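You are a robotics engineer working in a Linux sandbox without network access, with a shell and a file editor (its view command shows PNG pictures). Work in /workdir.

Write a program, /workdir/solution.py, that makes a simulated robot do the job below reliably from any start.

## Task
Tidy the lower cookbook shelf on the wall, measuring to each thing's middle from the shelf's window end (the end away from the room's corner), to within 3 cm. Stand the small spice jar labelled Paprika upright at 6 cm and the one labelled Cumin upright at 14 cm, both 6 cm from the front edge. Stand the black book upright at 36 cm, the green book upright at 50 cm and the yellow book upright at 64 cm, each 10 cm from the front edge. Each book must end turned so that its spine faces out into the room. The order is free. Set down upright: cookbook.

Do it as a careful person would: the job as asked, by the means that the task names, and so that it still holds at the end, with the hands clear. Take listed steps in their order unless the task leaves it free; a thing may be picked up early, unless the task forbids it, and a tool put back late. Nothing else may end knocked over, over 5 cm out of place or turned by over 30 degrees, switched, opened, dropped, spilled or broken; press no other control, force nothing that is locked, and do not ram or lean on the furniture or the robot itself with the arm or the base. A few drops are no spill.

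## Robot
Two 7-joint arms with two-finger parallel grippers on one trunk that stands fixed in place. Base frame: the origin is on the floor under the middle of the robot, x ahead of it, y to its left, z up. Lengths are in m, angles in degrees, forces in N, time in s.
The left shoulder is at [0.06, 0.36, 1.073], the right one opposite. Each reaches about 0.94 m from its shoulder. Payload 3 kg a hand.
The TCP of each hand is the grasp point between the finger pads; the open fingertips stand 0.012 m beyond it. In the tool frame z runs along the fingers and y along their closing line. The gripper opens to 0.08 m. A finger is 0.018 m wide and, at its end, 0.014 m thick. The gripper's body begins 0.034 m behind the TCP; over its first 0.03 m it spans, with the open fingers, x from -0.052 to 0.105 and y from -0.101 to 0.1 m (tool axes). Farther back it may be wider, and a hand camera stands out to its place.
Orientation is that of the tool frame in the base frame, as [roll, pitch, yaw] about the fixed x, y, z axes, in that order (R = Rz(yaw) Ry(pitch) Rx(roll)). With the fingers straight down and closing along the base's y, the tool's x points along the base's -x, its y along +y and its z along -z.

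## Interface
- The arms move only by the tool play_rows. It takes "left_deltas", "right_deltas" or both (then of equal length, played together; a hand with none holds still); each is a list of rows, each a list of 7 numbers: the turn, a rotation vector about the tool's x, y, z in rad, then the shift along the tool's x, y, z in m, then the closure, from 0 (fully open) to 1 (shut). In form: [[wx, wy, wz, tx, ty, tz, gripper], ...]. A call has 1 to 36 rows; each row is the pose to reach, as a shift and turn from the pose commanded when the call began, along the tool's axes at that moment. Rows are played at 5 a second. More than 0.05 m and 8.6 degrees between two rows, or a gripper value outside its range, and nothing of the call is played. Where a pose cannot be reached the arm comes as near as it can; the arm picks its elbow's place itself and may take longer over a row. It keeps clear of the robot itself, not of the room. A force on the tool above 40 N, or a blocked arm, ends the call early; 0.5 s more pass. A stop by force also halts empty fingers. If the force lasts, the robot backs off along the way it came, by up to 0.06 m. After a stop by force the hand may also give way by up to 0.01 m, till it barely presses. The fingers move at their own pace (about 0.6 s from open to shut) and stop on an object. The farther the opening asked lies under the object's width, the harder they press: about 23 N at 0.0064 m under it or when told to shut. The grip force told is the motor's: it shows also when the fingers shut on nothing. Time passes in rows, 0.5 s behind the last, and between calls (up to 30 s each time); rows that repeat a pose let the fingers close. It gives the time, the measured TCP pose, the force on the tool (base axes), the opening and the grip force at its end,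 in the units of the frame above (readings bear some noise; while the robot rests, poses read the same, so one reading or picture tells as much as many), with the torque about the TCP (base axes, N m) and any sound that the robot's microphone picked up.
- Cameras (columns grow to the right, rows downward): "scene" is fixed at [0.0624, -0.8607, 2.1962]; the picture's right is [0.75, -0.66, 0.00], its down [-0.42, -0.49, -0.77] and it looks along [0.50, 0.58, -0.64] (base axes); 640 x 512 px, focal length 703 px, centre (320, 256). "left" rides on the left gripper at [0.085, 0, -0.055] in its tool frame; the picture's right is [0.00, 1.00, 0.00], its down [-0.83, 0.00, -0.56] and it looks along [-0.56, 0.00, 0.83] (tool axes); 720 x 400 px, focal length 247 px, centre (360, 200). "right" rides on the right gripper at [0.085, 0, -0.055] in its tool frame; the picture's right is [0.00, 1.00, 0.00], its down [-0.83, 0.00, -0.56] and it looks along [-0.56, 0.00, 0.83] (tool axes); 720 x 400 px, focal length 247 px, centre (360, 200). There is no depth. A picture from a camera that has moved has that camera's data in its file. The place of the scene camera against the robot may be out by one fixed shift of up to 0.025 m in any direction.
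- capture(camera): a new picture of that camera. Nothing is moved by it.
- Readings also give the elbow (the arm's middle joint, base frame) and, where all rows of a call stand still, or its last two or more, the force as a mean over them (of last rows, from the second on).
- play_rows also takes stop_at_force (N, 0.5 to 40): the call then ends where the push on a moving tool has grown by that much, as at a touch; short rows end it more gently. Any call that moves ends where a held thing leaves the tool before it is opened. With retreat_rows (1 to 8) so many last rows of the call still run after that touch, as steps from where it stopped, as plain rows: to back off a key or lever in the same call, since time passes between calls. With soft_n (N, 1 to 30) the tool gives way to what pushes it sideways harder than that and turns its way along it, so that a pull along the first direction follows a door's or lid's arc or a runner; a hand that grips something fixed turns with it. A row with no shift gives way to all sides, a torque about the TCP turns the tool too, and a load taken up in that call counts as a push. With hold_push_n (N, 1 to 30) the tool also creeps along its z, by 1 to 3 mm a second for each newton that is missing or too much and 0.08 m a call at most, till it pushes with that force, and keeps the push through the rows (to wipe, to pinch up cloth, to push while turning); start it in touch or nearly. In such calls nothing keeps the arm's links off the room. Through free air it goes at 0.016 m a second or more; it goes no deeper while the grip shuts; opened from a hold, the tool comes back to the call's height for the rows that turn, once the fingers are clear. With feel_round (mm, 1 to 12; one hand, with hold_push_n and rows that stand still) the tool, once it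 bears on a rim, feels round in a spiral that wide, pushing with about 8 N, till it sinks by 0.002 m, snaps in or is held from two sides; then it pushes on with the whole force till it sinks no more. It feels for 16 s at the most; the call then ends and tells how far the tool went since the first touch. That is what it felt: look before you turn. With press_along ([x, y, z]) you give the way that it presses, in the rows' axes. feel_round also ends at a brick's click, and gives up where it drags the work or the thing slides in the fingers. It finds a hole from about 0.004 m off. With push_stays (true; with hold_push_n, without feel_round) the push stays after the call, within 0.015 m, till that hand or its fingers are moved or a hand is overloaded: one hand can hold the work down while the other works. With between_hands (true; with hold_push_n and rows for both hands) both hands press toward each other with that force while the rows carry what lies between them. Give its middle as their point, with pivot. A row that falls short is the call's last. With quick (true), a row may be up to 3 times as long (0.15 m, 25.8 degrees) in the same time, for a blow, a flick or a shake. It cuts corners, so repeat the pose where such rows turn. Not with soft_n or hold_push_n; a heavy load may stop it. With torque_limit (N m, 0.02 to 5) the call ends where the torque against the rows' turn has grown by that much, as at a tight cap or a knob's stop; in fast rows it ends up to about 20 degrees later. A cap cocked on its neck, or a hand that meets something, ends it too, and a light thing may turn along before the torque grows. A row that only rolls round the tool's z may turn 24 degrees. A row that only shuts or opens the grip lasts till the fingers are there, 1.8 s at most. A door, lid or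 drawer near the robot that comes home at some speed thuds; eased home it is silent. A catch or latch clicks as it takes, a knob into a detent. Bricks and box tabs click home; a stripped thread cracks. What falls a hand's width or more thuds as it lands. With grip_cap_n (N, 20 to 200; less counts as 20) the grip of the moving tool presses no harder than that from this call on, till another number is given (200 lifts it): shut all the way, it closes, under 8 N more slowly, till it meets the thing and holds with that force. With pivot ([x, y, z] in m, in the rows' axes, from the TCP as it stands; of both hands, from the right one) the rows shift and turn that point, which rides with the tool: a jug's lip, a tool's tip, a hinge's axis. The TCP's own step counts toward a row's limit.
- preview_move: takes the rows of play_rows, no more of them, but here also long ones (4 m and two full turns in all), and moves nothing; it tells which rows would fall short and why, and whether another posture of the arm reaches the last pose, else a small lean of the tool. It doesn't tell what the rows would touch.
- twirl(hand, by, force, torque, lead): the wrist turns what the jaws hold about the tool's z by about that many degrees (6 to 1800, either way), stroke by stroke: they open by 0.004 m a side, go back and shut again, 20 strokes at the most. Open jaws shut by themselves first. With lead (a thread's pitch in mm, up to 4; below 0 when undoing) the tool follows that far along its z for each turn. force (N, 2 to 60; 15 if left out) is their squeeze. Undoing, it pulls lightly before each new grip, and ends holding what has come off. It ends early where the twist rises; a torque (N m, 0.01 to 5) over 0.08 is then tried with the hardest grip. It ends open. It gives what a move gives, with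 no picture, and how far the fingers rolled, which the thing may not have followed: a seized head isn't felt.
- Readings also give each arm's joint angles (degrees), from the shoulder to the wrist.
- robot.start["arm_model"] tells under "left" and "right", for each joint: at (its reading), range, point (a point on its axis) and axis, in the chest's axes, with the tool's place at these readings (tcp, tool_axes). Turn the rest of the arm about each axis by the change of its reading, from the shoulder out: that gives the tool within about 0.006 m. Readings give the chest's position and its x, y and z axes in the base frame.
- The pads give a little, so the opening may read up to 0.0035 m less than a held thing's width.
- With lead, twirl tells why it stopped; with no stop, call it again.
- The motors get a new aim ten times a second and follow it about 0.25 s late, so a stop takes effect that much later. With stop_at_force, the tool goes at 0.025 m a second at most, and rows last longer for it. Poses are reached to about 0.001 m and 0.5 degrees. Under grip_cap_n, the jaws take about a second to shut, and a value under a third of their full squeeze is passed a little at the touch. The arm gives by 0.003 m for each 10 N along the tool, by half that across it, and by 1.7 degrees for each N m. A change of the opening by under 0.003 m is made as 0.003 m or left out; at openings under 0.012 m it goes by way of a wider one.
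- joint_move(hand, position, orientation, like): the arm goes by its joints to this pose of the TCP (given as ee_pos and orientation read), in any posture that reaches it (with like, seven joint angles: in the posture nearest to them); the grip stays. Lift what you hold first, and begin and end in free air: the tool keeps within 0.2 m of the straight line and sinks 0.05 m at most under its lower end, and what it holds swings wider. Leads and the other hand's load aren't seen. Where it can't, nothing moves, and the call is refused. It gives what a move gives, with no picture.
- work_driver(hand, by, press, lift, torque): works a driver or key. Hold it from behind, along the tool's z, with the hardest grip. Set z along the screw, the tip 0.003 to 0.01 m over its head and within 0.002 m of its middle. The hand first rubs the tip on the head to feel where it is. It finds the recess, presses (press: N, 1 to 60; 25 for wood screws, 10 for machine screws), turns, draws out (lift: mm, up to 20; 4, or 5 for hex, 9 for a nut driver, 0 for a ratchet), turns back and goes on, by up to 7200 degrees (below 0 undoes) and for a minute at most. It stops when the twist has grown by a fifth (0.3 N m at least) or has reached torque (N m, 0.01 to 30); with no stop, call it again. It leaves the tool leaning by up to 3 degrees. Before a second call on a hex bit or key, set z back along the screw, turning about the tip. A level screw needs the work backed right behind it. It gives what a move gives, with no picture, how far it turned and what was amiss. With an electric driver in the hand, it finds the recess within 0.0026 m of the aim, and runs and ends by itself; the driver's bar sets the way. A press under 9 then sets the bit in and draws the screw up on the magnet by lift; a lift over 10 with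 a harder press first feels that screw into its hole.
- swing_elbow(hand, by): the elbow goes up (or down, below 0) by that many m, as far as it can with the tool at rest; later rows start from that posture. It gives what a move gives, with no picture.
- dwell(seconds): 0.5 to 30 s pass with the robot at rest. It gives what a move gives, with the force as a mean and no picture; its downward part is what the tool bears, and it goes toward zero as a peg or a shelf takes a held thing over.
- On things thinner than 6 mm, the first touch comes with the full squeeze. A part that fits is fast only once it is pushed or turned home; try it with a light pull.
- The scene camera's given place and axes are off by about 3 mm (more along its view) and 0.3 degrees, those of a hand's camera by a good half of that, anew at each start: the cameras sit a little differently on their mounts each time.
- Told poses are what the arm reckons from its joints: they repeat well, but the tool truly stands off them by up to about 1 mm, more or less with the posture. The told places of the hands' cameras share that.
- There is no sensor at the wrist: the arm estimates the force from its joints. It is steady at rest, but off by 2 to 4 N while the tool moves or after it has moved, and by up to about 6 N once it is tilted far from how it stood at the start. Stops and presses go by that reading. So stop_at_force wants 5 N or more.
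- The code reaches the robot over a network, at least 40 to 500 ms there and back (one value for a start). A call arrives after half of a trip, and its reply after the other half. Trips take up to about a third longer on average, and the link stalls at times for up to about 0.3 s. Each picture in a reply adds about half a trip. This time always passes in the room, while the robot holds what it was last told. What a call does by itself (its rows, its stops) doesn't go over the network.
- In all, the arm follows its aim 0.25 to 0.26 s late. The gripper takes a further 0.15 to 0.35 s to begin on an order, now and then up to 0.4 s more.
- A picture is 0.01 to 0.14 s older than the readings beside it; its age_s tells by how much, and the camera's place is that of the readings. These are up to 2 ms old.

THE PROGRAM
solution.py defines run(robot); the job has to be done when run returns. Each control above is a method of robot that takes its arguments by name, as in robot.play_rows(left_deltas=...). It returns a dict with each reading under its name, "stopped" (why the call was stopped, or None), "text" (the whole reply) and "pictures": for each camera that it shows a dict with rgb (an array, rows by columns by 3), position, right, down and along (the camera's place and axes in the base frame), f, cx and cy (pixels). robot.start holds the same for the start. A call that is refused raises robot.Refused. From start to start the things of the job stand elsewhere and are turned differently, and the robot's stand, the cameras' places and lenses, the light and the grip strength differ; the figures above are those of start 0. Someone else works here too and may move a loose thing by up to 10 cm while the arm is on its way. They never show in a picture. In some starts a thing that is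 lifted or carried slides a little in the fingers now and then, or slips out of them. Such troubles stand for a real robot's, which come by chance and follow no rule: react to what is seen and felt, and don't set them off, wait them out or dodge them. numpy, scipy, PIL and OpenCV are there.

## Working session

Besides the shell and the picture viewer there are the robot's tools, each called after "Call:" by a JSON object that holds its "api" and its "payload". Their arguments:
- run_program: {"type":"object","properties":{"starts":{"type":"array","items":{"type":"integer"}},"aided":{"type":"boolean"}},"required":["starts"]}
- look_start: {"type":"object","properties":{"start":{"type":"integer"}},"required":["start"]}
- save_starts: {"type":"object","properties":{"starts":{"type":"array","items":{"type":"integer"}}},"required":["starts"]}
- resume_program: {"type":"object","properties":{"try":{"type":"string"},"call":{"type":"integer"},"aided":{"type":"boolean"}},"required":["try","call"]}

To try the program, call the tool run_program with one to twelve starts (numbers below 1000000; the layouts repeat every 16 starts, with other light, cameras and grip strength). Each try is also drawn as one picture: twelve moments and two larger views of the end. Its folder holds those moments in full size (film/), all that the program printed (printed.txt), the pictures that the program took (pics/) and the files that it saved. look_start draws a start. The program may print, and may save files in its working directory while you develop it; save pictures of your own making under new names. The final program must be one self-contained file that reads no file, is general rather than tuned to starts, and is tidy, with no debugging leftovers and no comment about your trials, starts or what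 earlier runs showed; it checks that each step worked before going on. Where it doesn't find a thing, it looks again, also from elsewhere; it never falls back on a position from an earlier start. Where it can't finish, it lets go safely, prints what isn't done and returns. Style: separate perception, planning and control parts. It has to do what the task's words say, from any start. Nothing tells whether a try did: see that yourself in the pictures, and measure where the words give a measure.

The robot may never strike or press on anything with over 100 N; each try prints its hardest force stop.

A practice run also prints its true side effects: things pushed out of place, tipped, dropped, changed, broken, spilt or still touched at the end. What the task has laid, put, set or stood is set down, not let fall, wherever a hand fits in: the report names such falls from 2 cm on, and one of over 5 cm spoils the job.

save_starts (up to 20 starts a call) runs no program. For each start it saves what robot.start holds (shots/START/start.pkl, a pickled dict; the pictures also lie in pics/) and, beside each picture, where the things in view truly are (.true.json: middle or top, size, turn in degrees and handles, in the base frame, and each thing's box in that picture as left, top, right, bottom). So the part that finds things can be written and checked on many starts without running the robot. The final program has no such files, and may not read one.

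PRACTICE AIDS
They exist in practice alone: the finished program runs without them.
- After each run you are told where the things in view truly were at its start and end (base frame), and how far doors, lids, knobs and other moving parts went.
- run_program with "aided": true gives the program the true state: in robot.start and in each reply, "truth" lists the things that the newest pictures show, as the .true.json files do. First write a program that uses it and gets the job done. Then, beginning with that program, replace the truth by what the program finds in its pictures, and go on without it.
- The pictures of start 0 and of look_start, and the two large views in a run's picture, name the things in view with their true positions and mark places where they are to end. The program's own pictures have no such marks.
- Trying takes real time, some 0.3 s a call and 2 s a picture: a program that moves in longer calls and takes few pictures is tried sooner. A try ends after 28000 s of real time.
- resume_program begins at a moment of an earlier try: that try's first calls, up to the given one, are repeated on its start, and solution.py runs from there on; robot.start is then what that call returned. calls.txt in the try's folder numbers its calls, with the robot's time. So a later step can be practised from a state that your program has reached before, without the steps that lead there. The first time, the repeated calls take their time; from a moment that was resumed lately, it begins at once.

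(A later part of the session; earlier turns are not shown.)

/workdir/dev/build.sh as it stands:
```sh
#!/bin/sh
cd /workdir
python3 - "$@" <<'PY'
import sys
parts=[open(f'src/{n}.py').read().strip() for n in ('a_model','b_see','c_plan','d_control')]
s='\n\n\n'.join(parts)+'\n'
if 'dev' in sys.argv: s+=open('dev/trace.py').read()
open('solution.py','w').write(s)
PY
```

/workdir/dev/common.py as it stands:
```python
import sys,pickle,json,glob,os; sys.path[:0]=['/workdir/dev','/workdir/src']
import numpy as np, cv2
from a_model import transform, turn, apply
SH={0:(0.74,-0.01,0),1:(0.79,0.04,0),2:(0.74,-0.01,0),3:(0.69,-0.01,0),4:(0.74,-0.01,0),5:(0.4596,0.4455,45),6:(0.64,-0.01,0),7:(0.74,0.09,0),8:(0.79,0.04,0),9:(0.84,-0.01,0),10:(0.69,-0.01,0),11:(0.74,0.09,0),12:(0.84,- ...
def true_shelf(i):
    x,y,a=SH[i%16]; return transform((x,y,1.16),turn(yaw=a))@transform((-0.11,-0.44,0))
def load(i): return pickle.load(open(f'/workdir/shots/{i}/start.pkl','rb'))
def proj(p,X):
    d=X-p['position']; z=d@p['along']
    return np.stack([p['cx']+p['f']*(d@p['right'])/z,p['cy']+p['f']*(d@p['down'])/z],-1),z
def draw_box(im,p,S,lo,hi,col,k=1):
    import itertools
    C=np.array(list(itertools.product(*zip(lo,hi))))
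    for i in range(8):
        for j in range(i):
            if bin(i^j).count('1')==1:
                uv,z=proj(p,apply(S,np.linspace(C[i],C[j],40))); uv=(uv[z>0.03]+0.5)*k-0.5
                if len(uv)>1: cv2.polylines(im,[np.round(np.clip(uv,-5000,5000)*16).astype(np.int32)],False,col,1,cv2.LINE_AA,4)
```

```bash
cd /workdir; cat src/d_control.py; cat dev/trace.py
```

```text
# ======================================================================================
# Control
# ======================================================================================

ROWS_PER_CALL = 34
MOST_ROUNDS = 40
# Where along the shelf a hand's camera stands and where it looks: when parked, and when searching.
WATCH = {"left": (0.72, 0.6), "right": (0.1, 0.25)}
SEARCH = (("right", 0.36, 0.4), ("left", 0.52, 0.5), ("right", -0.04, 0.2), ("left", 0.84, 0.7))


class Trouble(Exception):
    """A step did not work, but the job can go on after a new look."""


class Stuck(Exception):
    """The job cannot go on."""


class Body:
    """The robot's controls and its latest readings, in the base frame."""

    def __init__(self, robot, arms):
        self.robot, self.arms, self.reading = robot, arms, robot.start
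        self.aims = {hand: self.opening(hand) for hand in HANDS}

    def tool(self, hand):
        return transform(self.reading[f"{hand}_ee_pos"], turn(*self.reading[f"{hand}_orientation"]))

    def opening(self, hand):
        return self.reading[f"{hand}_grip_width"]

    def holds(self, hand, width):
        return self.aims[hand] == 0 and abs(self.opening(hand) - width) < 0.005

    def postures(self):
        return {hand: np.radians(self.reading[f"{hand}_joint angles"]) for hand in HANDS}

    def _view(self, picture):
        return View(picture, np.vstack([self.arms[hand].cover(posture, self.tool(hand), self.opening(hand))
                                        for hand, posture in self.postures().items()]))

    def first_views(self):
        return [self._view(picture) for picture in self.robot.start["pictures"].values()]

    def view(self, camera):
        return self._view(self._call("capture", camera=camera)["pictures"][camera])

    def _call(self, control, **arguments):
        try:
            return getattr(self.robot, control)(**arguments)
        except self.robot.Refused as refusal:
            raise Trouble(f"{control} was refused: {refusal}") from refusal

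    def _rows(self, hand, tools):
        steps = np.linalg.inv(self.tool(hand)) @ tools
        closure = np.full(len(steps), np.clip(1 - self.aims[hand] / FULL_OPENING, 0, 1))
        rows = np.column_stack([Rotation.from_matrix(steps[:, :3, :3]).as_rotvec(), steps[:, :3, 3], closure])
        return {f"{hand}_deltas": rows.tolist()}

    def can_follow(self, hand, waypoints):
        tools = interpolate([self.tool(hand), *waypoints], 0.06, 15)[1:ROWS_PER_CALL]
        return "every row is in reach" in self._call("preview_move", **self._rows(hand, tools))["text"]

    def glide(self, hand, waypoints, force=None, step=0.012, angle_step=4):
        """Follows straight lines through the waypoints. Returns why it stopped early, or None."""
        tools = interpolate([self.tool(hand), *waypoints], step, angle_step)[1:]
        guard = {"stop_at_force": force} if force else {}
        for part in np.array_split(tools, -(-len(tools) // ROWS_PER_CALL)):
            self.reading = self._call("play_rows", **self._rows(hand, part), **guard)
            if self.reading["stopped"]:
                return self.reading["stopped"]
        return f"the {hand} hand fell short" if apart(self.tool(hand), tools[-1]) > 0.008 else None

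    def set_fingers(self, hand, opening):
        self.aims[hand] = opening
        self.reading = self._call("play_rows", **self._rows(hand, np.array([self.tool(hand)] * 3)))


class Tidier:
    """Does the job: look, choose a move, make it, check it. Poses are in the shelf frame."""

    def __init__(self, robot):
        self.planner = Planner(robot.start)
        self.body = Body(robot, self.planner.arms)
        self.world = World({thing.name: thing for thing in THINGS}, {thing.name for thing in THINGS})
        self.parked = {}         # the posture in which each hand last watched the shelf
        self.surveyed = False    # whether nothing has happened since the last full look
        self.alarms = []         # things that seemed to have moved since the last finished move
        self.setbacks = 0        # troubles since the last finished move

    # ---- moving a hand

    def tool(self, hand):
        return np.linalg.inv(self.world.shelf) @ self.body.tool(hand)

    def glide(self, hand, waypoints, **limits):
        if stopped := self.body.glide(hand, self.world.shelf @ np.array(waypoints), **limits):
            raise Trouble(stopped)

    def travel(self, plan):
        """Takes an empty hand through free air, as long as the arm keeps to the planned postures."""
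        arm = self.planner.arms[plan.hand]
        for leg in np.array_split(plan.postures, -(-len(plan.postures) // 8)):
            if stopped := self.body.glide(plan.hand, arm.tool(leg), step=0.04, angle_step=8):
                raise Trouble(stopped)
            if np.abs(self.body.postures()[plan.hand] - leg[-1]).max() > 0.3:
                raise Trouble(f"the {plan.hand} arm took another posture")

    def withdraw(self, hand):
        if apply(self.tool(hand), ROUGH_HAND.points(FULL_OPENING))[:, 0].max() > -STANDOFF / 2:
            self.glide(hand, way_out(self.tool(hand))[1:], force=10)

    def go_and_look(self, hand, eye_y, aim_y):
        self.withdraw(hand)
        plans = self.planner.views(hand, eye_y, aim_y, self.world, self.body.postures())
        if not plans:
            raise Trouble(f"the {hand} hand finds no way to its viewpoint")
        self.travel(plans[0])

    def is_parked(self, hand):
        return hand in self.parked and np.abs(self.body.postures()[hand] - self.parked[hand]).max() < 0.1

    def park(self, hand):
        if not self.is_parked(hand):
            self.go_and_look(hand, *WATCH[hand])
            self.parked[hand] = self.body.postures()[hand]

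    # ---- looking

    def find_shelf(self):
        """Finds the shelf roughly. Where that fails, the hands draw back and look to either side."""
        if self.world.find_shelf(self.body.first_views()):
            return
        for yaw in (30, -60):
            for hand in HANDS:
                tool = self.body.tool(hand)
                aside = transform(tool[:3, 3] - (0.03, 0, 0), turn(yaw=yaw) @ tool[:3, :3])
                self.body.glide(hand, [aside], force=10)
            if self.world.find_shelf([self.body.view(camera) for camera in HANDS + ("scene",)]):
                return
        raise Stuck("the shelf is not to be seen")

    def survey(self):
        """Both hands stand back and everything is measured, from more places if something is missing."""
        for hand in sorted(HANDS, key=lambda hand: -self.tool(hand)[0, 3]):
            self.park(hand)
        views = [self.body.view(hand) for hand in HANDS]
        if not self.world.known() and not self.world.find_shelf(views):
            self.parked.clear()
            raise Trouble("the shelf is not where it seemed to be")
        self.world.survey(views)
        for hand, eye_y, aim_y in SEARCH:
            if self.world.lost:
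                self.go_and_look(hand, eye_y, aim_y)
                self.world.survey(views + [self.body.view(hand)])
                self.park(hand)
        if self.world.lost:
            raise Stuck("not found standing on the shelf: " + ", ".join(sorted(self.world.lost)))
        self.surveyed = True

    def watch(self, hand, but):
        """Makes sure that the other things have stayed put. Returns the hand's own view."""
        views = {camera: self.body.view(camera) for camera in HANDS}
        for thing in self.world.known(but):
            if self.alarms.count(thing.name) < 2 and self.world.stirred(views.values(), thing.name):
                self.alarms.append(thing.name)
                raise Trouble(f"the {thing.name} seems to have moved")
        return views[hand]

    def aim(self, hand, route):
        """Looks at the thing from close by, and fits the route to where it is."""
        name = route.thing.name
        if not self.world.align([self.watch(hand, but=name)], name, within=0.013):
            raise Trouble(f"the {name} is not where it was")
        settled = replace(route, thing=self.world.things[name]).settled(self.world.known(but=name))
        if settled is None:
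            raise Trouble(f"there is no room to move the {name} that way")
        return settled[0]

    # ---- handling a thing

    def reach(self, hand, route):
        """Brings the open fingers round the thing. Returns the route as fitted on the way."""
        route = self.aim(hand, route)
        self.body.set_fingers(hand, route.opening)
        if not self.body.can_follow(hand, self.world.shelf @ np.array(route.waypoints())):
            raise Trouble(f"the {hand} arm cannot follow the route")
        self.glide(hand, route.entry[:2])
        route = self.aim(hand, route)
        self.glide(hand, route.entry[1:], force=9)
        if self.world.stirred([self.body.view(hand)], route.thing.name):
            raise Trouble(f"the {route.thing.name} is not between the fingers")
        return route

    def check_grip(self, hand, thing):
        if not self.body.holds(hand, thing.size[1]):
            raise Trouble(f"the {thing.name} is not in the grip")

    def carry(self, hand, route):
        """Grips the thing, lifts it a little and takes it over its place, leg by leg."""
        self.body.set_fingers(hand, 0.0)
        self.check_grip(hand, route.thing)
        self.glide(hand, route.carry[1:2], step=0.004)
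        tools = interpolate(route.carry[1:-1], 0.02, 6)
        for leg in np.array_split(tools, -(-len(tools) // 7)):
            self.check_grip(hand, route.thing)
            self.glide(hand, leg, force=14)
            self.world.put(route.thing.at(self.tool(hand) @ np.linalg.inv(route.grip)))
            self.watch(hand, but=route.thing.name)

    def set_down(self, hand, route):
        """Lowers what the hand holds till the shelf bears it, and lets go."""
        if self.body.holds(hand, route.thing.size[1]):
            landing = self.world.shelf @ route.landing(self.tool(hand))
            self.body.glide(hand, [landing], force=7 if route.thing.is_jar else 18)
        self.world.put(route.left_at(self.tool(hand)))
        if self.body.opening(hand) > 0.003:
            self.body.set_fingers(hand, max(route.release_opening, self.body.opening(hand) + 0.012))

    def move(self, plan):
        hand, name = plan.hand, plan.route.thing.name
        self.surveyed = False
        self.travel(plan)
        route = self.reach(hand, plan.route)
        try:
            self.carry(hand, route)
        finally:
            self.set_down(hand, route)
        self.withdraw(hand)
        if not self.world.align([self.watch(hand, but=name)], name, within=0.025):
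            raise Trouble(f"the {name} does not stand where it was set down")
        self.alarms, self.setbacks = [], 0

    # ---- the whole job

    def undone(self):
        return [name for name, thing in self.world.things.items()
                if name in self.world.lost or not in_place(thing)]

    def advance(self):
        """Makes the next move, or first parks the hand that would be in its way."""
        plans = self.planner.next_moves(self.world, self.body.postures(), self.parked)
        if not plans and self.surveyed and self.setbacks >= 2:
            raise Stuck("there is no safe way to move what is left")
        if not plans:
            raise Trouble("no move was found")
        plan = plans[max(0, self.setbacks - 1) % len(plans)]
        if self.is_parked(other_hand(plan.hand)):
            self.move(plan)
        else:
            self.park(other_hand(plan.hand))

    def work(self):
        self.find_shelf()
        in_doubt = True
        for _ in range(MOST_ROUNDS):
            try:
                if in_doubt or not self.undone():
                    self.survey()
                    in_doubt = False
                    if not self.undone():
                        return
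                self.advance()
            except Trouble as trouble:
                print(f"Looking again: {trouble}")
                in_doubt, self.setbacks = True, self.setbacks + 1
        raise Stuck("too many attempts")

    def stand_clear(self):
        for hand in HANDS if self.world.shelf is not None else ():
            try:
                self.withdraw(hand)
            except Trouble as trouble:
                print(f"The {hand} hand could not draw back: {trouble}")


def run(robot):
    tidier = Tidier(robot)
    try:
        tidier.work()
        print("Done: both jars and all three books stand in their places.")
    except (Stuck, Trouble) as reason:
        tidier.stand_clear()
        print(f"Stopped, as {reason}. Not in place: {', '.join(tidier.undone()) or 'nothing known'}.")


import json as _json, time as _time
LOG=[]; STATE={}
def _true_things(truth, shelf):
    out={}
    for t in truth:
        if 'centre' not in t or 'size' not in t: continue
        name=t['name']
        if name=='cookbook': name={0.2:'black book',0.21:'green book',0.22:'yellow book'}.get(t['size'][2])
        if name in [T.name for T in THINGS]:
            p=apply(np.linalg.inv(shelf),np.array([t['centre']]))[0]
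            if p[2]<0.3: out[name]=(p,(t['yaw']+90-heading(shelf)+180)%360-180,t['tilt'])
    return out
class _Spy:
    def __init__(s,r):
        s.r=r; s.start=r.start; s.Refused=r.Refused; s.last=r.start; s.n=0; s.seen={}; STATE['spy']=s
        for t in r.start.get('truth',[]):
            if t['name']=='lower cookbook shelf': STATE['shelf']=transform(t['top'],turn(yaw=t['yaw']-90))@transform((-0.11,-0.44,0))
    def __getattr__(s,k):
        def f(**kw):
            try: rep=getattr(s.r,k)(**kw)
            except s.Refused as e:
                print('   REFUSED',k,e); raise
            S=STATE.get('shelf',STATE['tidier'].world.shelf)
            if k=='capture':
                s.n+=1; c=kw['camera']; p=rep['pictures'][c]; tr=rep.get('truth',[])
                LOG.append(dict(n=s.n,cam=c,pos=list(map(float,p['position'])),truth=tr,t=s.last['t'],w=s.last.get(c+'_grip_width'),gf=s.last.get(c+'_grip_force'),
                                reading={a:v for a,v in s.last.items() if a.startswith(HANDS)},shelf=None if STATE['tidier'].world.shelf is None else STATE['tidier'].world.shelf.tolist(),
                                things={t.name:t.pose.tolist() for t in STATE['tidier'].world.known()}))
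                _json.dump(LOG,open('log.json','w'))
                ch=[]
                for n,(q,yaw,tl) in (_true_things(tr,S) if tr else {}).items():
                    v='%s(%.3f %.3f %.3f y%.0f t%.0f)'%(n[:3],*q,yaw,tl)
                    o=s.seen.get(n)
                    if o is None or np.abs(o[0]-q).max()>0.0015 or abs(o[2]-tl)>0: ch.append(v); s.seen[n]=(q,yaw,tl)
                _log('   %d pic'%s.n,c,*ch)
            elif k=='preview_move': _log('      preview',rep['text'][:400])
            else:
                s.n+=1; s.last=rep; h=kw.get('hand') or ('left' if 'left_deltas' in kw else 'right')
                P=np.array(rep[h+'_ee_pos']); P=apply(np.linalg.inv(S),P[None])[0] if S is not None else P
                snd=[v for a,v in rep.items() if ('sound' in a or 'heard' in a) and v]
                if snd: print('sound',snd)
                _log('   %d'%s.n,k[:5],h,'t%.0f'%rep['t'],'(%.3f %.3f %.3f)'%tuple(P),'F',rep[h+'_contact_force'],'w',rep[h+'_grip_width'],rep[h+'_grip_force'],[round(v) for v in rep[h+'_joint angles']],(rep['stopped'] or '')[:250],*snd)
            return rep
        return f
_print=print
def _log(*a):
    with open('trace.txt','a') as f: _print(*a,file=f)
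def print(*a):
    _log(*a); _print(*[str(x)[:170] for x in a])
def _wrap(cls,name,before=None,after=None):
    f=getattr(cls,name)
    def g(s,*a,**k):
        if before: before(s,*a,**k)
        r=f(s,*a,**k)
        if after: after(s,r,*a,**k)
        return r
    setattr(cls,name,g)
def _mv(s,plan):
    r=plan.route; g=r.entry[-1]
    print('MOVE',r.thing.name[:3],plan.hand,'c%.1f p%.0f y%.0f %s z%.3f d%.3f'%(plan.cost,np.degrees(np.arcsin(-g[2,2])),np.degrees(np.arctan2(g[1,2],g[0,2])),'up' if g[2,0]>0 else 'down',g[2,3],r.grip[0,3]+r.thing.half[0]),'' if np.allclose(r.target[:2,3],r.thing.goal) else 'ASIDE %s'%r.target[:2,3].round(3))
def _desc(t): return '%s(%.0f %.0f%s)'%(t.name[:3],*(1000*t.pose[:2,3]),'' if t.is_jar else ' y%.0f'%heading(t.pose))
_wrap(Tidier,'__init__',after=lambda s,r,*a:STATE.update(tidier=s))
_wrap(Tidier,'move',before=_mv)
_wrap(World,'survey',after=lambda s,r,v:print('SURVEY',*[_desc(t) for t in s.known()],*sorted(s.lost)))
_wrap(World,'align',after=lambda s,r,v,n,**k:_log('      align',r,_desc(s.things[n])))
_run=run
def run(robot):
    t=_time.time(); _run(_Spy(robot)); print('END cpu %.0f real %.0f'%(_time.process_time(),_time.time()-t))
```

```bash
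cd /workdir; cat dev/t4.py; time python3 dev/t4.py 5 6 11 2>&1 | tail -30; dev/build.sh dev; python3 -c "import solution"
```

```text
from common import *
import time
exec(open('src/a_model.py').read()+open('src/c_plan.py').read())
np.set_printoptions(precision=0,suppress=True,linewidth=200)
class W:
    def known(s,but=None): return [t for n,t in s.things.items() if n!=but and t.pose is not None]
def true_world(i):
    w=W(); w.shelf=true_shelf(i); w.things={}
    for t,xy in zip(THINGS[2:],((0.085,0.603),(0.08,0.689),(0.09,0.779))): w.things[t.name]=t.at(t.standing(*xy))
    for c in ('scene','left','right'):
        for t in json.load(open(f'shots/{i}/pics/000_{c}.true.json'))['things']:
            for T in THINGS[:2]:
                if T.name==t['name']: w.things[T.name]=T.at(T.standing(*apply(np.linalg.inv(w.shelf),np.array([t['centre']]))[0,:2]))
    return w
if __name__=='__main__':
  for i in map(int,sys.argv[1:]):
    s=load(i); P=Planner(s); w=true_world(i); q={h:np.radians(s[h+'_joint angles']) for h in HANDS}
    print('== start',i); parked={}
    def watch(h):
        t=time.time(); v=P.views(h,*dict(left=(0.72,0.6),right=(0.1,0.25))[h],w,q)
        if not v: print('NO VIEW'); return
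        T=np.linalg.inv(w.shelf)@P.arms[h].tool(v[0].postures[-1])[0]; q[h]=parked[h]=v[0].postures[-1]
        if len(sys.argv)<5: print('  view',h,round(v[0].cost,2),np.degrees(q[h]),apply(T,CAMERA_IN_TOOL[None])[0]*100,'up',T[2,0]>0,round(time.time()-t,1))
    watch('right'); watch('left'); last=None
    for T in THINGS:
        t=time.time(); pl=P.moves(T.name,T.goal,w,q,parked)
        if not pl: print(T.name,'NO PLAN'); w.things[T.name]=T.at(T.standing(*T.goal)); continue
        p=pl[0]; r=p.route; g=r.entry[-1]; e=r.exit[0]
        if last and last!=p.hand: watch(last)
        last=p.hand
        st=p.postures[-1:]; a=P.arms[p.hand]; sl=99; ag=9
        for tp in interpolate(r.waypoints(),0.05,10): st,_=a.solve((w.shelf@tp)[None],st,8); sl=min(sl,a.slack(st)[0]); ag=min(ag,a.agility(st)[0])
        print(' ',T.name[:6],p.hand,round(p.cost,2),'p%.0f y%.0f->%.0f up %d z %.3f d %.3f'%(np.degrees(np.arcsin(-g[2,2])),np.degrees(np.arctan2(g[1,2],g[0,2])),np.degrees(np.arctan2(e[1,2],e[0,2])),g[2,0]>0,g[2,3],r.grip[0,3]+T.half[0]),np.degrees(p.postures[-1]),'sl %.0f/%.0f ag %.3f/%.3f'%(a.slack(p.postures).min(),sl,a.agility(p.postures).min(),ag),round(time.time()-t,1))
        q[p.hand]=st[0]
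        w.things[T.name]=T.at(r.target)
  view left 0.69 [ -7. -72.  -2. 106. -11. 118.   9.] [-26.  72.  32.] up False 0.8
  paprik right 0.86 p12 y45->25 up 1 z 0.065 d 0.020 [ 29.  -1.  21. 112.  97.  40.  71.] sl 42/38 ag 0.095/0.075 5.4
  view right 0.08 [ 20. -30.  13. 134. 114.  43.  67.] [-26.  10.  26.] up True 0.5
  cumin  left 1.63 p12 y30->-25 up 1 z 0.065 d 0.019 [ 33. -44.  15. 149. -59. 112. -68.] sl 25/20 ag 0.143/0.104 7.6
  view left 1.09 [  60.  -76.   31.  144.  -59.  124. -104.] [-26.  60.  32.] up True 1.2
  black  right 1.16 p-0 y0->0 up 1 z 0.100 d 0.023 [  59.   32.   32.   77. -120.   48.  -71.] sl 42/27 ag 0.073/0.064 3.3
  view right 0.58 [ 30. -29.   5. 133. 113.  39.  65.] [-26.  10.  26.] up True 1.4
  green  left 3.13 p40 y0->0 up 0 z 0.192 d 0.011 [-20. -86.  -5. 140. -22.  78.  17.] sl 13/13 ag 0.148/0.139 2.6
  yellow left 2.62 p40 y0->0 up 0 z 0.202 d 0.023 [-17. -86. -15. 133. -30.  82.  11.] sl 13/13 ag 0.141/0.142 1.1
== start 6
  view right 0.56 [ 33. -57. -12. 123.  -9.  77.  -2.] [-26.  10.  26.] up False 0.7
  view left 0.52 [ 22. -52.   1. 122.  -0.  74.   2.] [-26.  72.  26.] up False 0.6
  paprik right 0.99 p22 y15->-0 up 1 z 0.069 d 0.019 [  67.  -68.  -40.  152.  -92.   40. -119.] sl 22/21 ag 0.093/0.079 2.0
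  view right 0.8 [ 29. -57. -10. 123.  -6.  77.  -5.] [-26.  10.  26.] up False 1.0
  cumin  left 0.63 p12 y0->-25 up 1 z 0.065 d 0.019 [ 21.  -8.  35. 120. -88.  52. -70.] sl 49/54 ag 0.116/0.086 3.1
  view left 0.71 [ 11. -52.   5. 122.   7.  75.  -5.] [-26.  72.  26.] up False 1.0
  black  right 0.55 p-0 y0->0 up 1 z 0.100 d 0.023 [  35.    4.   29.  111. -103.   67.  -63.] sl 46/31 ag 0.118/0.088 2.9
  green  right 0.53 p-0 y0->0 up 1 z 0.100 d 0.023 [  36.   21.   37.   93. -108.   77.  -70.] sl 35/47 ag 0.096/0.111 2.0
  yellow right 0.69 p-0 y0->0 up 1 z 0.100 d 0.029 [  47.   40.   38.   68. -115.   82.  -79.] sl 49/46 ag 0.088/0.062 1.8
== start 11
  view right 0.54 [ 35. -37.  -9. 114.  -6.  66.   1.] [-26.  10.  26.] up False 0.7
  view left 0.56 [ 29. -42. -17. 115.  -7.  70.  -7.] [-26.  72.  26.] up False 0.7
  paprik right 0.59 p12 y0->-25 up 1 z 0.065 d 0.019 [ 31.  -4.  11. 117. -97.  41. -69.] sl 57/34 ag 0.097/0.087 2.3
  view right 0.63 [ 34. -37.  -9. 114.  -6.  66.   1.] [-26.  10.  26.] up False 0.9
  cumin  left 1.1 p12 y60->0 up 1 z 0.065 d 0.021 [ 38.  -3.  11. 112. -71. 103. -66.] sl 59/60 ag 0.123/0.088 4.3
  view left 0.69 [ 14. -40.  -9. 115.   4.  70. -15.] [-26.  72.  26.] up False 1.1
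  black  right 0.59 p-0 y0->0 up 1 z 0.100 d 0.023 [  48.   30.   15.   76. -105.   64.  -73.] sl 59/46 ag 0.106/0.080 3.2
  view right 0.63 [ 40. -38. -12. 114. -10.  67.   4.] [-26.  10.  26.] up False 0.8
  green  left 1.89 p8 y0->0 up 1 z 0.100 d 0.013 [  58.  -46.  -51.  138. -132.   26.  -79.] sl 5/27 ag 0.079/0.077 3.2
  yellow left 0.52 p8 y0->0 up 1 z 0.100 d 0.025 [  61.  -60.  -61.  137. -130.   25.  -97.] sl 33/29 ag 0.077/0.078 0.9
real	0m50.474s
user	0m49.808s
sys	0m0.313s
```

Call:
{"api": "run_program", "payload": {"starts": [4,7], "aided": true}}

```text
start 4: the program ran to its end; ended at 329 s after 191 calls; force stops 0; side effects: none; picture: runs/010_start4/film.png
truly, at the start (base frame, m): paprika jar middle [0.682, -0.17, 1.209], turned -21.0 degrees; lower cookbook shelf top [0.74, -0.01, 1.16], turned 90.0 degrees; cumin jar middle [0.665, 0.038, 1.209], turned -81.0 degrees; cookbook middle [0.715, 0.153, 1.26], turned -90.0 degrees; cookbook middle [0.71, 0.239, 1.265], turned -90.0 degrees; cookbook middle [0.72, 0.329, 1.27], turned -90.0 degrees; paprika jar flip lid middle [0.682, -0.171, 1.261], turned to -0.0 degrees (shut 0.0, open 125.0); woven basket middle [0.714, -0.26, 1.57], turned -90.0 degrees; cumin jar flip lid middle [0.664, 0.038, 1.261], turned to -0.0 degrees (shut 0.0, open 125.0)
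truly, at the end (base frame, m): paprika jar middle [0.679, -0.386, 1.209], turned -36.0 degrees; cumin jar middle [0.687, -0.307, 1.209], turned -106.0 degrees; cookbook middle [0.722, -0.089, 1.26], turned -90.0 degrees; cookbook middle [0.729, 0.051, 1.265], turned -90.0 degrees; cookbook middle [0.729, 0.192, 1.27], turned -90.0 degrees; paprika jar flip lid middle [0.679, -0.387, 1.261], turned to -0.0 degrees (shut 0.0, open 125.0); cumin jar flip lid middle [0.687, -0.307, 1.261], turned to -0.0 degrees (shut 0.0, open 125.0); cookbook middle [0.729, 0.297, 1.531], turned -88.0 degrees; woven basket middle [0.714, -0.26, 1.57], turned -90.0 degrees
truly, parts that move: paprika jar flip lid turns from 0 (shut) to 125 (open) degrees: -0 at the start, -0 to -0 on the way, -0 at the end; cumin jar flip lid turns from 0 (shut) to 125 (open) degrees: -0 at the start, -0 to -0 on the way, -0 at the end; waffle iron lid turns from 0 (shut) to 100 (open) degrees: -0 at the start, -0 to -0 on the way, -0 at the end
SURVEY pap(50 275) cum(27 689) yel(93 797 y18) black book green book
SURVEY pap(51 277) cum(37 485) bla(91 602 y0) gre(85 688 y0) yel(96 780 y-1)
MOVE pap right c1.0 p12 y15 up z0.065 d0.019 
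MOVE cum right c0.9 p12 y0 up z0.065 d0.019 
MOVE bla right c0.5 p-0 y0 up z0.100 d0.023 
Looking again: the cumin jar seems to have moved
SURVEY pap(49 62) cum(56 142) bla(68 416 y1) gre(85 688 y0) yel(95 779 y-1)
MOVE bla right c0.8 p-0 y1 up z0.100 d0.017 
MOVE gre right c0.5 p-0 y0 up z0.100 d0.023 
MOVE yel left c1.3 p22 y-1 up z0.175 d0.019 
MOVE yel left c0.4 p8 y-1 up z0.100 d0.025 
SURVEY pap(49 62) cum(56 142) bla(104 367 y1) gre(100 498 y2) yel(100 640 y1)
Done: both jars and all three books stand in their places.
END cpu 49 real 813

start 7: the program ran to its end; ended at 298 s after 159 calls; force stops 0; side effects: none; picture: runs/010_start7/film.png
truly, at the start (base frame, m): paprika jar middle [0.708, -0.012, 1.209], turned -95.0 degrees; lower cookbook shelf top [0.74, 0.09, 1.16], turned 90.0 degrees; cumin jar middle [0.726, 0.148, 1.209], turned 135.0 degrees; cookbook middle [0.715, 0.253, 1.26], turned -90.0 degrees; cookbook middle [0.71, 0.339, 1.265], turned -90.0 degrees; cookbook middle [0.72, 0.429, 1.27], turned -90.0 degrees; cookbook middle [0.729, 0.397, 1.531], turned -88.0 degrees; cumin jar flip lid middle [0.727, 0.149, 1.261], turned to -0.0 degrees (shut 0.0, open 125.0); woven basket middle [0.714, -0.16, 1.57], turned -90.0 degrees; paprika jar flip lid middle [0.707, -0.012, 1.261], turned to -0.0 degrees (shut 0.0, open 125.0)
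truly, at the end (base frame, m): paprika jar middle [0.685, -0.286, 1.209], turned -120.0 degrees; cumin jar middle [0.691, -0.209, 1.209], turned 104.0 degrees; cookbook middle [0.73, 0.011, 1.26], turned -90.0 degrees; cookbook middle [0.728, 0.15, 1.265], turned -91.0 degrees; cookbook middle [0.73, 0.291, 1.27], turned -90.0 degrees; cumin jar flip lid middle [0.692, -0.209, 1.261], turned to -0.0 degrees (shut 0.0, open 125.0); cookbook middle [0.729, 0.397, 1.531], turned -88.0 degrees; woven basket middle [0.714, -0.16, 1.57], turned -90.0 degrees; paprika jar flip lid middle [0.685, -0.285, 1.261], turned to -0.0 degrees (shut 0.0, open 125.0)
truly, parts that move: cumin jar flip lid turns from 0 (shut) to 125 (open) degrees: -0 at the start, -0 to -0 on the way, -0 at the end; paprika jar flip lid turns from 0 (shut) to 125 (open) degrees: -0 at the start, -0 to -0 on the way, -0 at the end; waffle iron lid turns from 0 (shut) to 100 (open) degrees: -0 at the start, -0 to -0 on the way, -0 at the end
SURVEY pap(75 337) cum(92 499) bla(84 601 y0) gre(77 686 y0) yel(86 777 y0)
MOVE pap right c0.6 p12 y0 up z0.065 d0.019 
MOVE cum left c0.9 p12 y30 up z0.065 d0.019 
MOVE bla right c0.7 p-0 y0 up z0.100 d0.023 
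MOVE gre left c1.9 p40 y0 down z0.192 d0.011 
MOVE yel left c1.6 p22 y0 up z0.175 d0.019 
SURVEY pap(58 63) cum(60 140) bla(101 362 y1) gre(94 497 y0) yel(94 636 y-1)
Done: both jars and all three books stand in their places.
END cpu 39 real 739
```

```bash
cd /workdir; cut -c1-190 runs/010_start4/trace.txt | head -150; ls runs/010_start4 runs/010_start4/pics | head -30
```

```text
   1 play_ right t4 (-0.195 0.233 0.271) F [0.4, -0.1, -1.2] w 0.08 0.1 [23, -30, -2, 100, 2, 90, 7] 
   2 play_ right t5 (-0.170 0.153 0.266) F [3.1, 1.1, 0.7] w 0.08 0.0 [24, -41, -11, 115, 0, 69, -12] 
   3 play_ left t8 (-0.220 0.613 0.291) F [-0.3, -0.7, 0.7] w 0.08 0.0 [20, -27, 6, 94, 3, 94, 16] 
   4 play_ left t10 (-0.169 0.694 0.265) F [0.5, 0.2, 0.9] w 0.08 0.0 [21, -38, -3, 114, 0, 68, -3] 
   5 pic left pap(0.052 0.280 0.049 y69 t0) cum(0.035 0.488 0.049 y9 t0) bla(0.085 0.603 0.100 y0 t0) gre(0.080 0.689 0.105 y0 t0) yel(0.090 0.779 0.110 y0 t0)
   6 pic right
SURVEY pap(50 275) cum(27 689) yel(93 797 y18) black book green book
   7 play_ right t17 (-0.348 0.135 0.238) F [-0.1, -0.8, 0.8] w 0.08 0.0 [37, -64, -10, 123, -8, 95, -48] 
   8 play_ right t19 (-0.287 0.126 0.237) F [1.9, -0.9, 1.2] w 0.08 0.1 [40, -64, -5, 133, -39, 80, -69] 
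   9 play_ right t23 (-0.211 0.368 0.173) F [2.0, -1.4, 3.5] w 0.08 0.2 [41, -44, 3, 145, -101, 36, -73] 
   10 pic right
SURVEY pap(51 277) cum(37 485) bla(91 602 y0) gre(85 688 y0) yel(96 780 y-1)
   11 play_ right t32 (-0.155 0.255 0.229) F [1.9, -0.4, 2.1] w 0.08 0.0 [39, -43, -5, 134, -68, 48, -51] 
   12 play_ right t36 (-0.149 0.172 0.242) F [0.9, 1.0, -0.1] w 0.08 0.1 [38, -43, -12, 124, -37, 61, -26] 
   13 play_ right t38 (-0.170 0.144 0.266) F [0.9, 0.9, 0.0] w 0.08 0.0 [40, -44, -20, 115, -11, 70, -5] 
MOVE pap right c1.0 p12 y15 up z0.065 d0.019 
   14 play_ right t45 (-0.573 0.216 0.045) F [1.2, -0.8, -0.6] w 0.08 0.0 [82, -32, -6, 140, 12, 145, -43] 
   15 play_ right t48 (-0.403 0.227 -0.037) F [1.4, -1.8, 0.6] w 0.08 0.1 [94, -34, -20, 147, -33, 124, -68] 
   16 play_ right t51 (-0.060 0.265 0.087) F [2.3, -0.5, 1.1] w 0.08 0.1 [86, -54, -58, 139, -127, 36, -90] 
   17 pic left
   18 pic right
      align True pap(55 277)
   19 play_ right t53 (-0.060 0.265 0.087) F [2.9, -0.5, 1.2] w 0.0701 0.0 [86, -54, -58, 139, -127, 36, -90] 
      preview every row is in reach
   20 play_ right t55 (-0.001 0.265 0.076) F [1.6, -0.1, 1.7] w 0.0701 0.1 [95, -50, -68, 130, -132, 33, -88] 
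   21 pic left
   22 pic right
      align True pap(56 278)
   23 play_ right t59 (0.052 0.280 0.064) F [3.2, -0.4, 1.6] w 0.0701 0.1 [107, -49, -78, 120, -134, 32, -88] 
   24 pic right
   25 play_ right t61 (0.051 0.279 0.064) F [2.9, -0.9, 1.5] w 0.0432 21.8 [107, -49, -78, 120, -134, 32, -88] 
   26 play_ right t63 (0.052 0.280 0.077) F [3.1, -0.3, 0.5] w 0.0432 21.9 [107, -48, -77, 119, -132, 31, -89] 
   27 play_ right t68 (0.054 0.181 0.076) F [3.1, 0.1, 2.0] w 0.0432 22.5 [94, -51, -74, 123, -132, 30, -92] 
   28 pic left pap(0.054 0.181 0.061 y63 t0)
   29 pic right
   30 play_ right t74 (0.056 0.062 0.077) F [2.5, 1.0, 0.3] w 0.043 21.6 [83, -53, -75, 123, -132, 28, -93] 
   31 pic left pap(0.057 0.062 0.059 y55 t4)
   32 pic right
   33 play_ right t76 (0.055 0.062 0.069) F [2.1, 0.3, 2.6] w 0.043 21.9 [84, -53, -75, 124, -134, 28, -92] stopped in row 2 (right hand): the force on the tool changed by as much as was ask
   34 play_ right t77 (0.055 0.062 0.069) F [1.9, 0.5, 2.6] w 0.0601 0.1 [84, -53, -75, 124, -134, 28, -92] 
   35 play_ right t82 (-0.045 0.062 0.090) F [2.7, -0.7, 2.1] w 0.0601 0.0 [62, -57, -59, 140, -126, 28, -95] 
   36 pic left pap(0.049 0.064 0.049 y54 t0)
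   37 pic right
      align True pap(52 61)
MOVE cum right c0.9 p12 y0 up z0.065 d0.019 
   38 play_ right t87 (-0.163 0.110 0.332) F [3.8, -0.8, 3.2] w 0.0601 0.0 [53, -62, -27, 135, -109, 38, -98] 
   39 play_ right t89 (-0.199 0.301 0.364) F [3.6, -1.6, 2.7] w 0.0601 0.1 [58, -46, -10, 128, -105, 49, -90] 
   40 play_ right t91 (-0.137 0.438 0.256) F [2.8, 0.5, 2.7] w 0.0601 0.1 [60, -24, -9, 121, -104, 50, -80] 
   41 play_ right t93 (-0.047 0.487 0.081) F [2.8, 0.4, 2.4] w 0.0601 0.1 [56, -2, -12, 116, -98, 43, -69] 
   42 pic left
   43 pic right
      align True cum(39 487)
   44 play_ right t95 (-0.047 0.487 0.081) F [2.1, 0.0, 2.6] w 0.0701 0.0 [56, -2, -12, 116, -98, 43, -69] 
      preview every row is in reach
   45 play_ right t97 (-0.020 0.488 0.076) F [1.6, 0.6, 1.4] w 0.0701 0.0 [55, 1, -14, 112, -98, 40, -68] 
   46 pic left
   47 pic right
      align True cum(39 486)
   48 play_ right t101 (0.033 0.489 0.065) F [3.1, -0.7, 3.0] w 0.0701 0.1 [52, 9, -15, 104, -99, 35, -67] 
   49 pic right
   50 play_ right t103 (0.033 0.489 0.065) F [2.2, -1.5, 2.3] w 0.0432 22.1 [52, 9, -15, 104, -99, 35, -68] 
   51 play_ right t104 (0.033 0.489 0.077) F [2.0, -0.5, 1.7] w 0.0432 21.9 [51, 9, -15, 103, -98, 35, -69] 
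   52 play_ right t109 (0.041 0.372 0.076) F [2.4, 0.2, 1.1] w 0.0433 21.5 [47, 0, -18, 114, -101, 37, -67] 
   53 pic left cum(0.043 0.372 0.049 y1 t0)
   54 pic right
   55 play_ right t115 (0.047 0.258 0.077) F [3.5, 0.5, 2.6] w 0.0433 21.9 [48, -7, -27, 120, -104, 40, -66] 
   56 pic left cum(0.049 0.258 0.049 y-8 t0)
   57 pic right
   58 play_ right t121 (0.056 0.144 0.077) F [2.4, 0.0, 2.0] w 0.0433 22.0 [41, -10, -30, 123, -106, 38, -66] 
   59 pic left cum(0.058 0.143 0.049 y-16 t0)
   60 pic right
   61 play_ right t123 (0.056 0.144 0.077) F [2.3, -0.5, 2.3] w 0.0433 22.2 [41, -10, -30, 123, -106, 38, -66] stopped in row 2 (right hand): the force on the tool changed by as much as was 
   62 play_ right t124 (0.056 0.144 0.077) F [2.4, -0.9, 1.9] w 0.0603 0.1 [41, -10, -30, 123, -106, 38, -66] 
   63 play_ right t130 (-0.067 0.165 0.104) F [3.3, -1.0, 2.9] w 0.0603 0.0 [41, -33, -20, 141, -101, 52, -75] 
   64 pic left
   65 pic right
      align True cum(60 141)
MOVE bla right c0.5 p-0 y0 up z0.100 d0.023 
   66 play_ right t136 (-0.093 0.475 0.162) F [2.1, -1.0, 3.7] w 0.0603 0.1 [52, -12, -3, 120, -108, 50, -69] 
   67 play_ right t138 (-0.045 0.604 0.100) F [2.4, 0.1, 3.4] w 0.0603 0.2 [53, 13, 0, 99, -105, 56, -64] 
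   68 pic left
   69 pic right
      align True bla(93 602 y0)
   70 play_ right t140 (-0.045 0.604 0.100) F [2.8, -0.4, 2.4] w 0.0603 0.1 [53, 13, 0, 99, -106, 56, -64] 
      preview every row is in reach
   71 play_ right t141 (-0.023 0.604 0.101) F [2.2, -0.2, 2.3] w 0.0603 0.0 [56, 15, -5, 95, -105, 53, -64] 
   72 pic left
   73 pic right
      align True bla(93 601 y0)
   74 play_ right t145 (0.033 0.603 0.100) F [1.5, -0.2, 4.3] w 0.0603 0.1 [52, 22, -6, 86, -104, 48, -66] 
   75 pic right
   76 play_ right t147 (0.033 0.603 0.100) F [1.6, -0.6, 4.6] w 0.036 22.0 [52, 22, -6, 86, -104, 48, -66] 
   77 play_ right t148 (0.033 0.604 0.111) F [-0.2, -0.4, -4.7] w 0.036 22.2 [52, 22, -6, 84, -102, 48, -68] 
   78 play_ right t153 (0.020 0.528 0.113) F [3.5, 1.1, -1.0] w 0.036 22.6 [50, 10, -8, 100, -110, 45, -60] 
   79 pic left bla(0.074 0.529 0.107 y1 t5)
   80 pic right
   81 play_ right t158 (0.019 0.418 0.112) F [1.1, 1.9, -1.1] w 0.036 21.8 [45, -2, -11, 114, -120, 40, -53] 
   82 pic left bla(0.073 0.419 0.106 y0 t5)
   83 pic right
   84 play_ right t160 (0.011 0.418 0.101) F [7.0, 1.7, 6.1] w 0.036 21.4 [46, -2, -11, 116, -121, 42, -52] 
   85 play_ right t162 (0.010 0.418 0.101) F [1.7, -1.5, 2.7] w 0.052 0.1 [46, -2, -11, 116, -121, 42, -52] 
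Looking again: the cumin jar seems to have moved
   86 play_ right t165 (-0.046 0.418 0.098) F [2.5, -0.1, 1.7] w 0.052 0.0 [47, -10, -7, 126, -119, 47, -54] 
   87 play_ right t169 (-0.129 0.399 0.166) F [3.0, -0.1, 3.2] w 0.052 0.1 [48, -28, -8, 133, -122, 33, -80] 
   88 play_ right t172 (-0.210 0.124 0.175) F [1.0, 0.4, 2.8] w 0.052 0.1 [38, -64, -39, 144, -139, -9, -75] 
   89 pic left bla(0.065 0.417 0.100 y0 t0)
   90 pic right
SURVEY pap(49 62) cum(56 142) bla(68 416 y1) gre(85 688 y0) yel(95 779 y-1)
MOVE bla right c0.8 p-0 y1 up z0.100 d0.017 
   91 play_ right t180 (-0.161 0.208 0.236) F [3.0, -0.7, 1.2] w 0.052 0.1 [45, -54, -24, 141, -131, 20, -69] 
   92 play_ right t183 (-0.053 0.415 0.099) F [3.9, 0.4, 2.5] w 0.052 0.0 [55, -12, -14, 127, -120, 46, -54] 
   93 pic left
   94 pic right
      align True bla(73 417 y1)
   95 play_ right t186 (-0.053 0.415 0.100) F [3.8, 0.3, 2.4] w 0.0619 0.0 [55, -12, -14, 127, -120, 46, -54] 
      preview every row is in reach
   96 play_ right t187 (-0.048 0.417 0.101) F [4.1, -1.4, 2.0] w 0.0619 0.0 [54, -11, -15, 126, -120, 46, -54] 
   97 pic left
   98 pic right
      align True bla(73 417 y1)
   99 play_ right t190 (0.008 0.418 0.099) F [2.3, 0.4, 2.5] w 0.0619 0.0 [52, -3, -17, 117, -121, 41, -52] 
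   100 pic right
   101 play_ right t192 (0.007 0.418 0.099) F [2.8, 1.4, 2.6] w 0.0362 21.9 [52, -3, -17, 117, -121, 41, -52] 
   102 play_ right t194 (0.007 0.420 0.112) F [3.5, -0.9, -3.6] w 0.036 21.2 [52, -4, -17, 116, -120, 40, -54] 
   103 play_ right t197 (0.043 0.362 0.113) F [2.1, 0.4, -1.8] w 0.036 21.3 [48, -3, -20, 114, -127, 34, -49] 
   104 pic left bla(0.102 0.363 0.107 y1 t5)
   105 pic right
   106 play_ right t199 (0.032 0.361 0.100) F [1.6, 1.7, 4.8] w 0.036 22.4 [48, -4, -20, 117, -128, 37, -47] 
   107 play_ right t202 (0.032 0.361 0.100) F [2.3, 0.4, 2.6] w 0.052 0.1 [48, -4, -20, 117, -128, 36, -47] 
   108 play_ right t206 (-0.044 0.361 0.098) F [2.8, 0.7, 2.6] w 0.052 0.1 [49, -16, -14, 131, -124, 43, -52] 
   109 pic left bla(0.092 0.361 0.100 y0 t0)
   110 pic right
      align True bla(101 360 y0)
MOVE gre right c0.5 p-0 y0 up z0.100 d0.023 
   111 play_ right t210 (-0.072 0.527 0.104) F [2.4, -1.9, 2.6] w 0.052 0.0 [53, -3, -6, 116, -118, 43, -62] 
   112 play_ right t212 (-0.046 0.689 0.101) F [2.8, 0.0, 3.5] w 0.052 0.1 [61, 26, -4, 81, -99, 59, -70] 
   113 pic left
   114 pic right
      align True gre(86 688 y0)
   115 play_ right t215 (-0.046 0.689 0.101) F [3.9, -0.2, 2.4] w 0.06 0.1 [61, 26, -4, 80, -99, 59, -70] 
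      preview every row is in reach
   116 play_ right t216 (-0.025 0.690 0.100) F [2.7, 0.8, 0.9] w 0.06 0.0 [59, 29, -4, 77, -98, 56, -72] 
   117 pic left
   118 pic right
      align True gre(86 688 y0)
   119 play_ right t221 (0.030 0.691 0.100) F [3.4, -1.1, 3.8] w 0.06 0.0 [55, 37, -4, 64, -96, 52, -76] 
   120 pic right
   121 play_ right t223 (0.030 0.691 0.101) F [3.2, -2.3, 4.8] w 0.034 21.6 [55, 37, -4, 64, -96, 52, -76] 
   122 play_ right t224 (0.030 0.690 0.110) F [3.3, 0.0, -5.0] w 0.034 22.7 [55, 36, -4, 64, -95, 52, -77] 
   123 play_ right t229 (0.020 0.596 0.114) F [2.0, 0.9, -2.4] w 0.034 21.9 [54, 19, -7, 89, -104, 49, -66] 
runs/010_start4:
calls.txt
film
film.png
log.json
pics
printed.txt
solution.py
trace.txt

runs/010_start4/pics:
000_left.json
000_left.png
000_right.json
000_right.png
000_scene.json
000_scene.png
006_left.json
006_left.png
007_right.json
007_right.png
014_right.json
014_right.png
025_left.json
025_left.png
026_right.json
026_right.png
030_left.json
030_left.png
031_right.json
```

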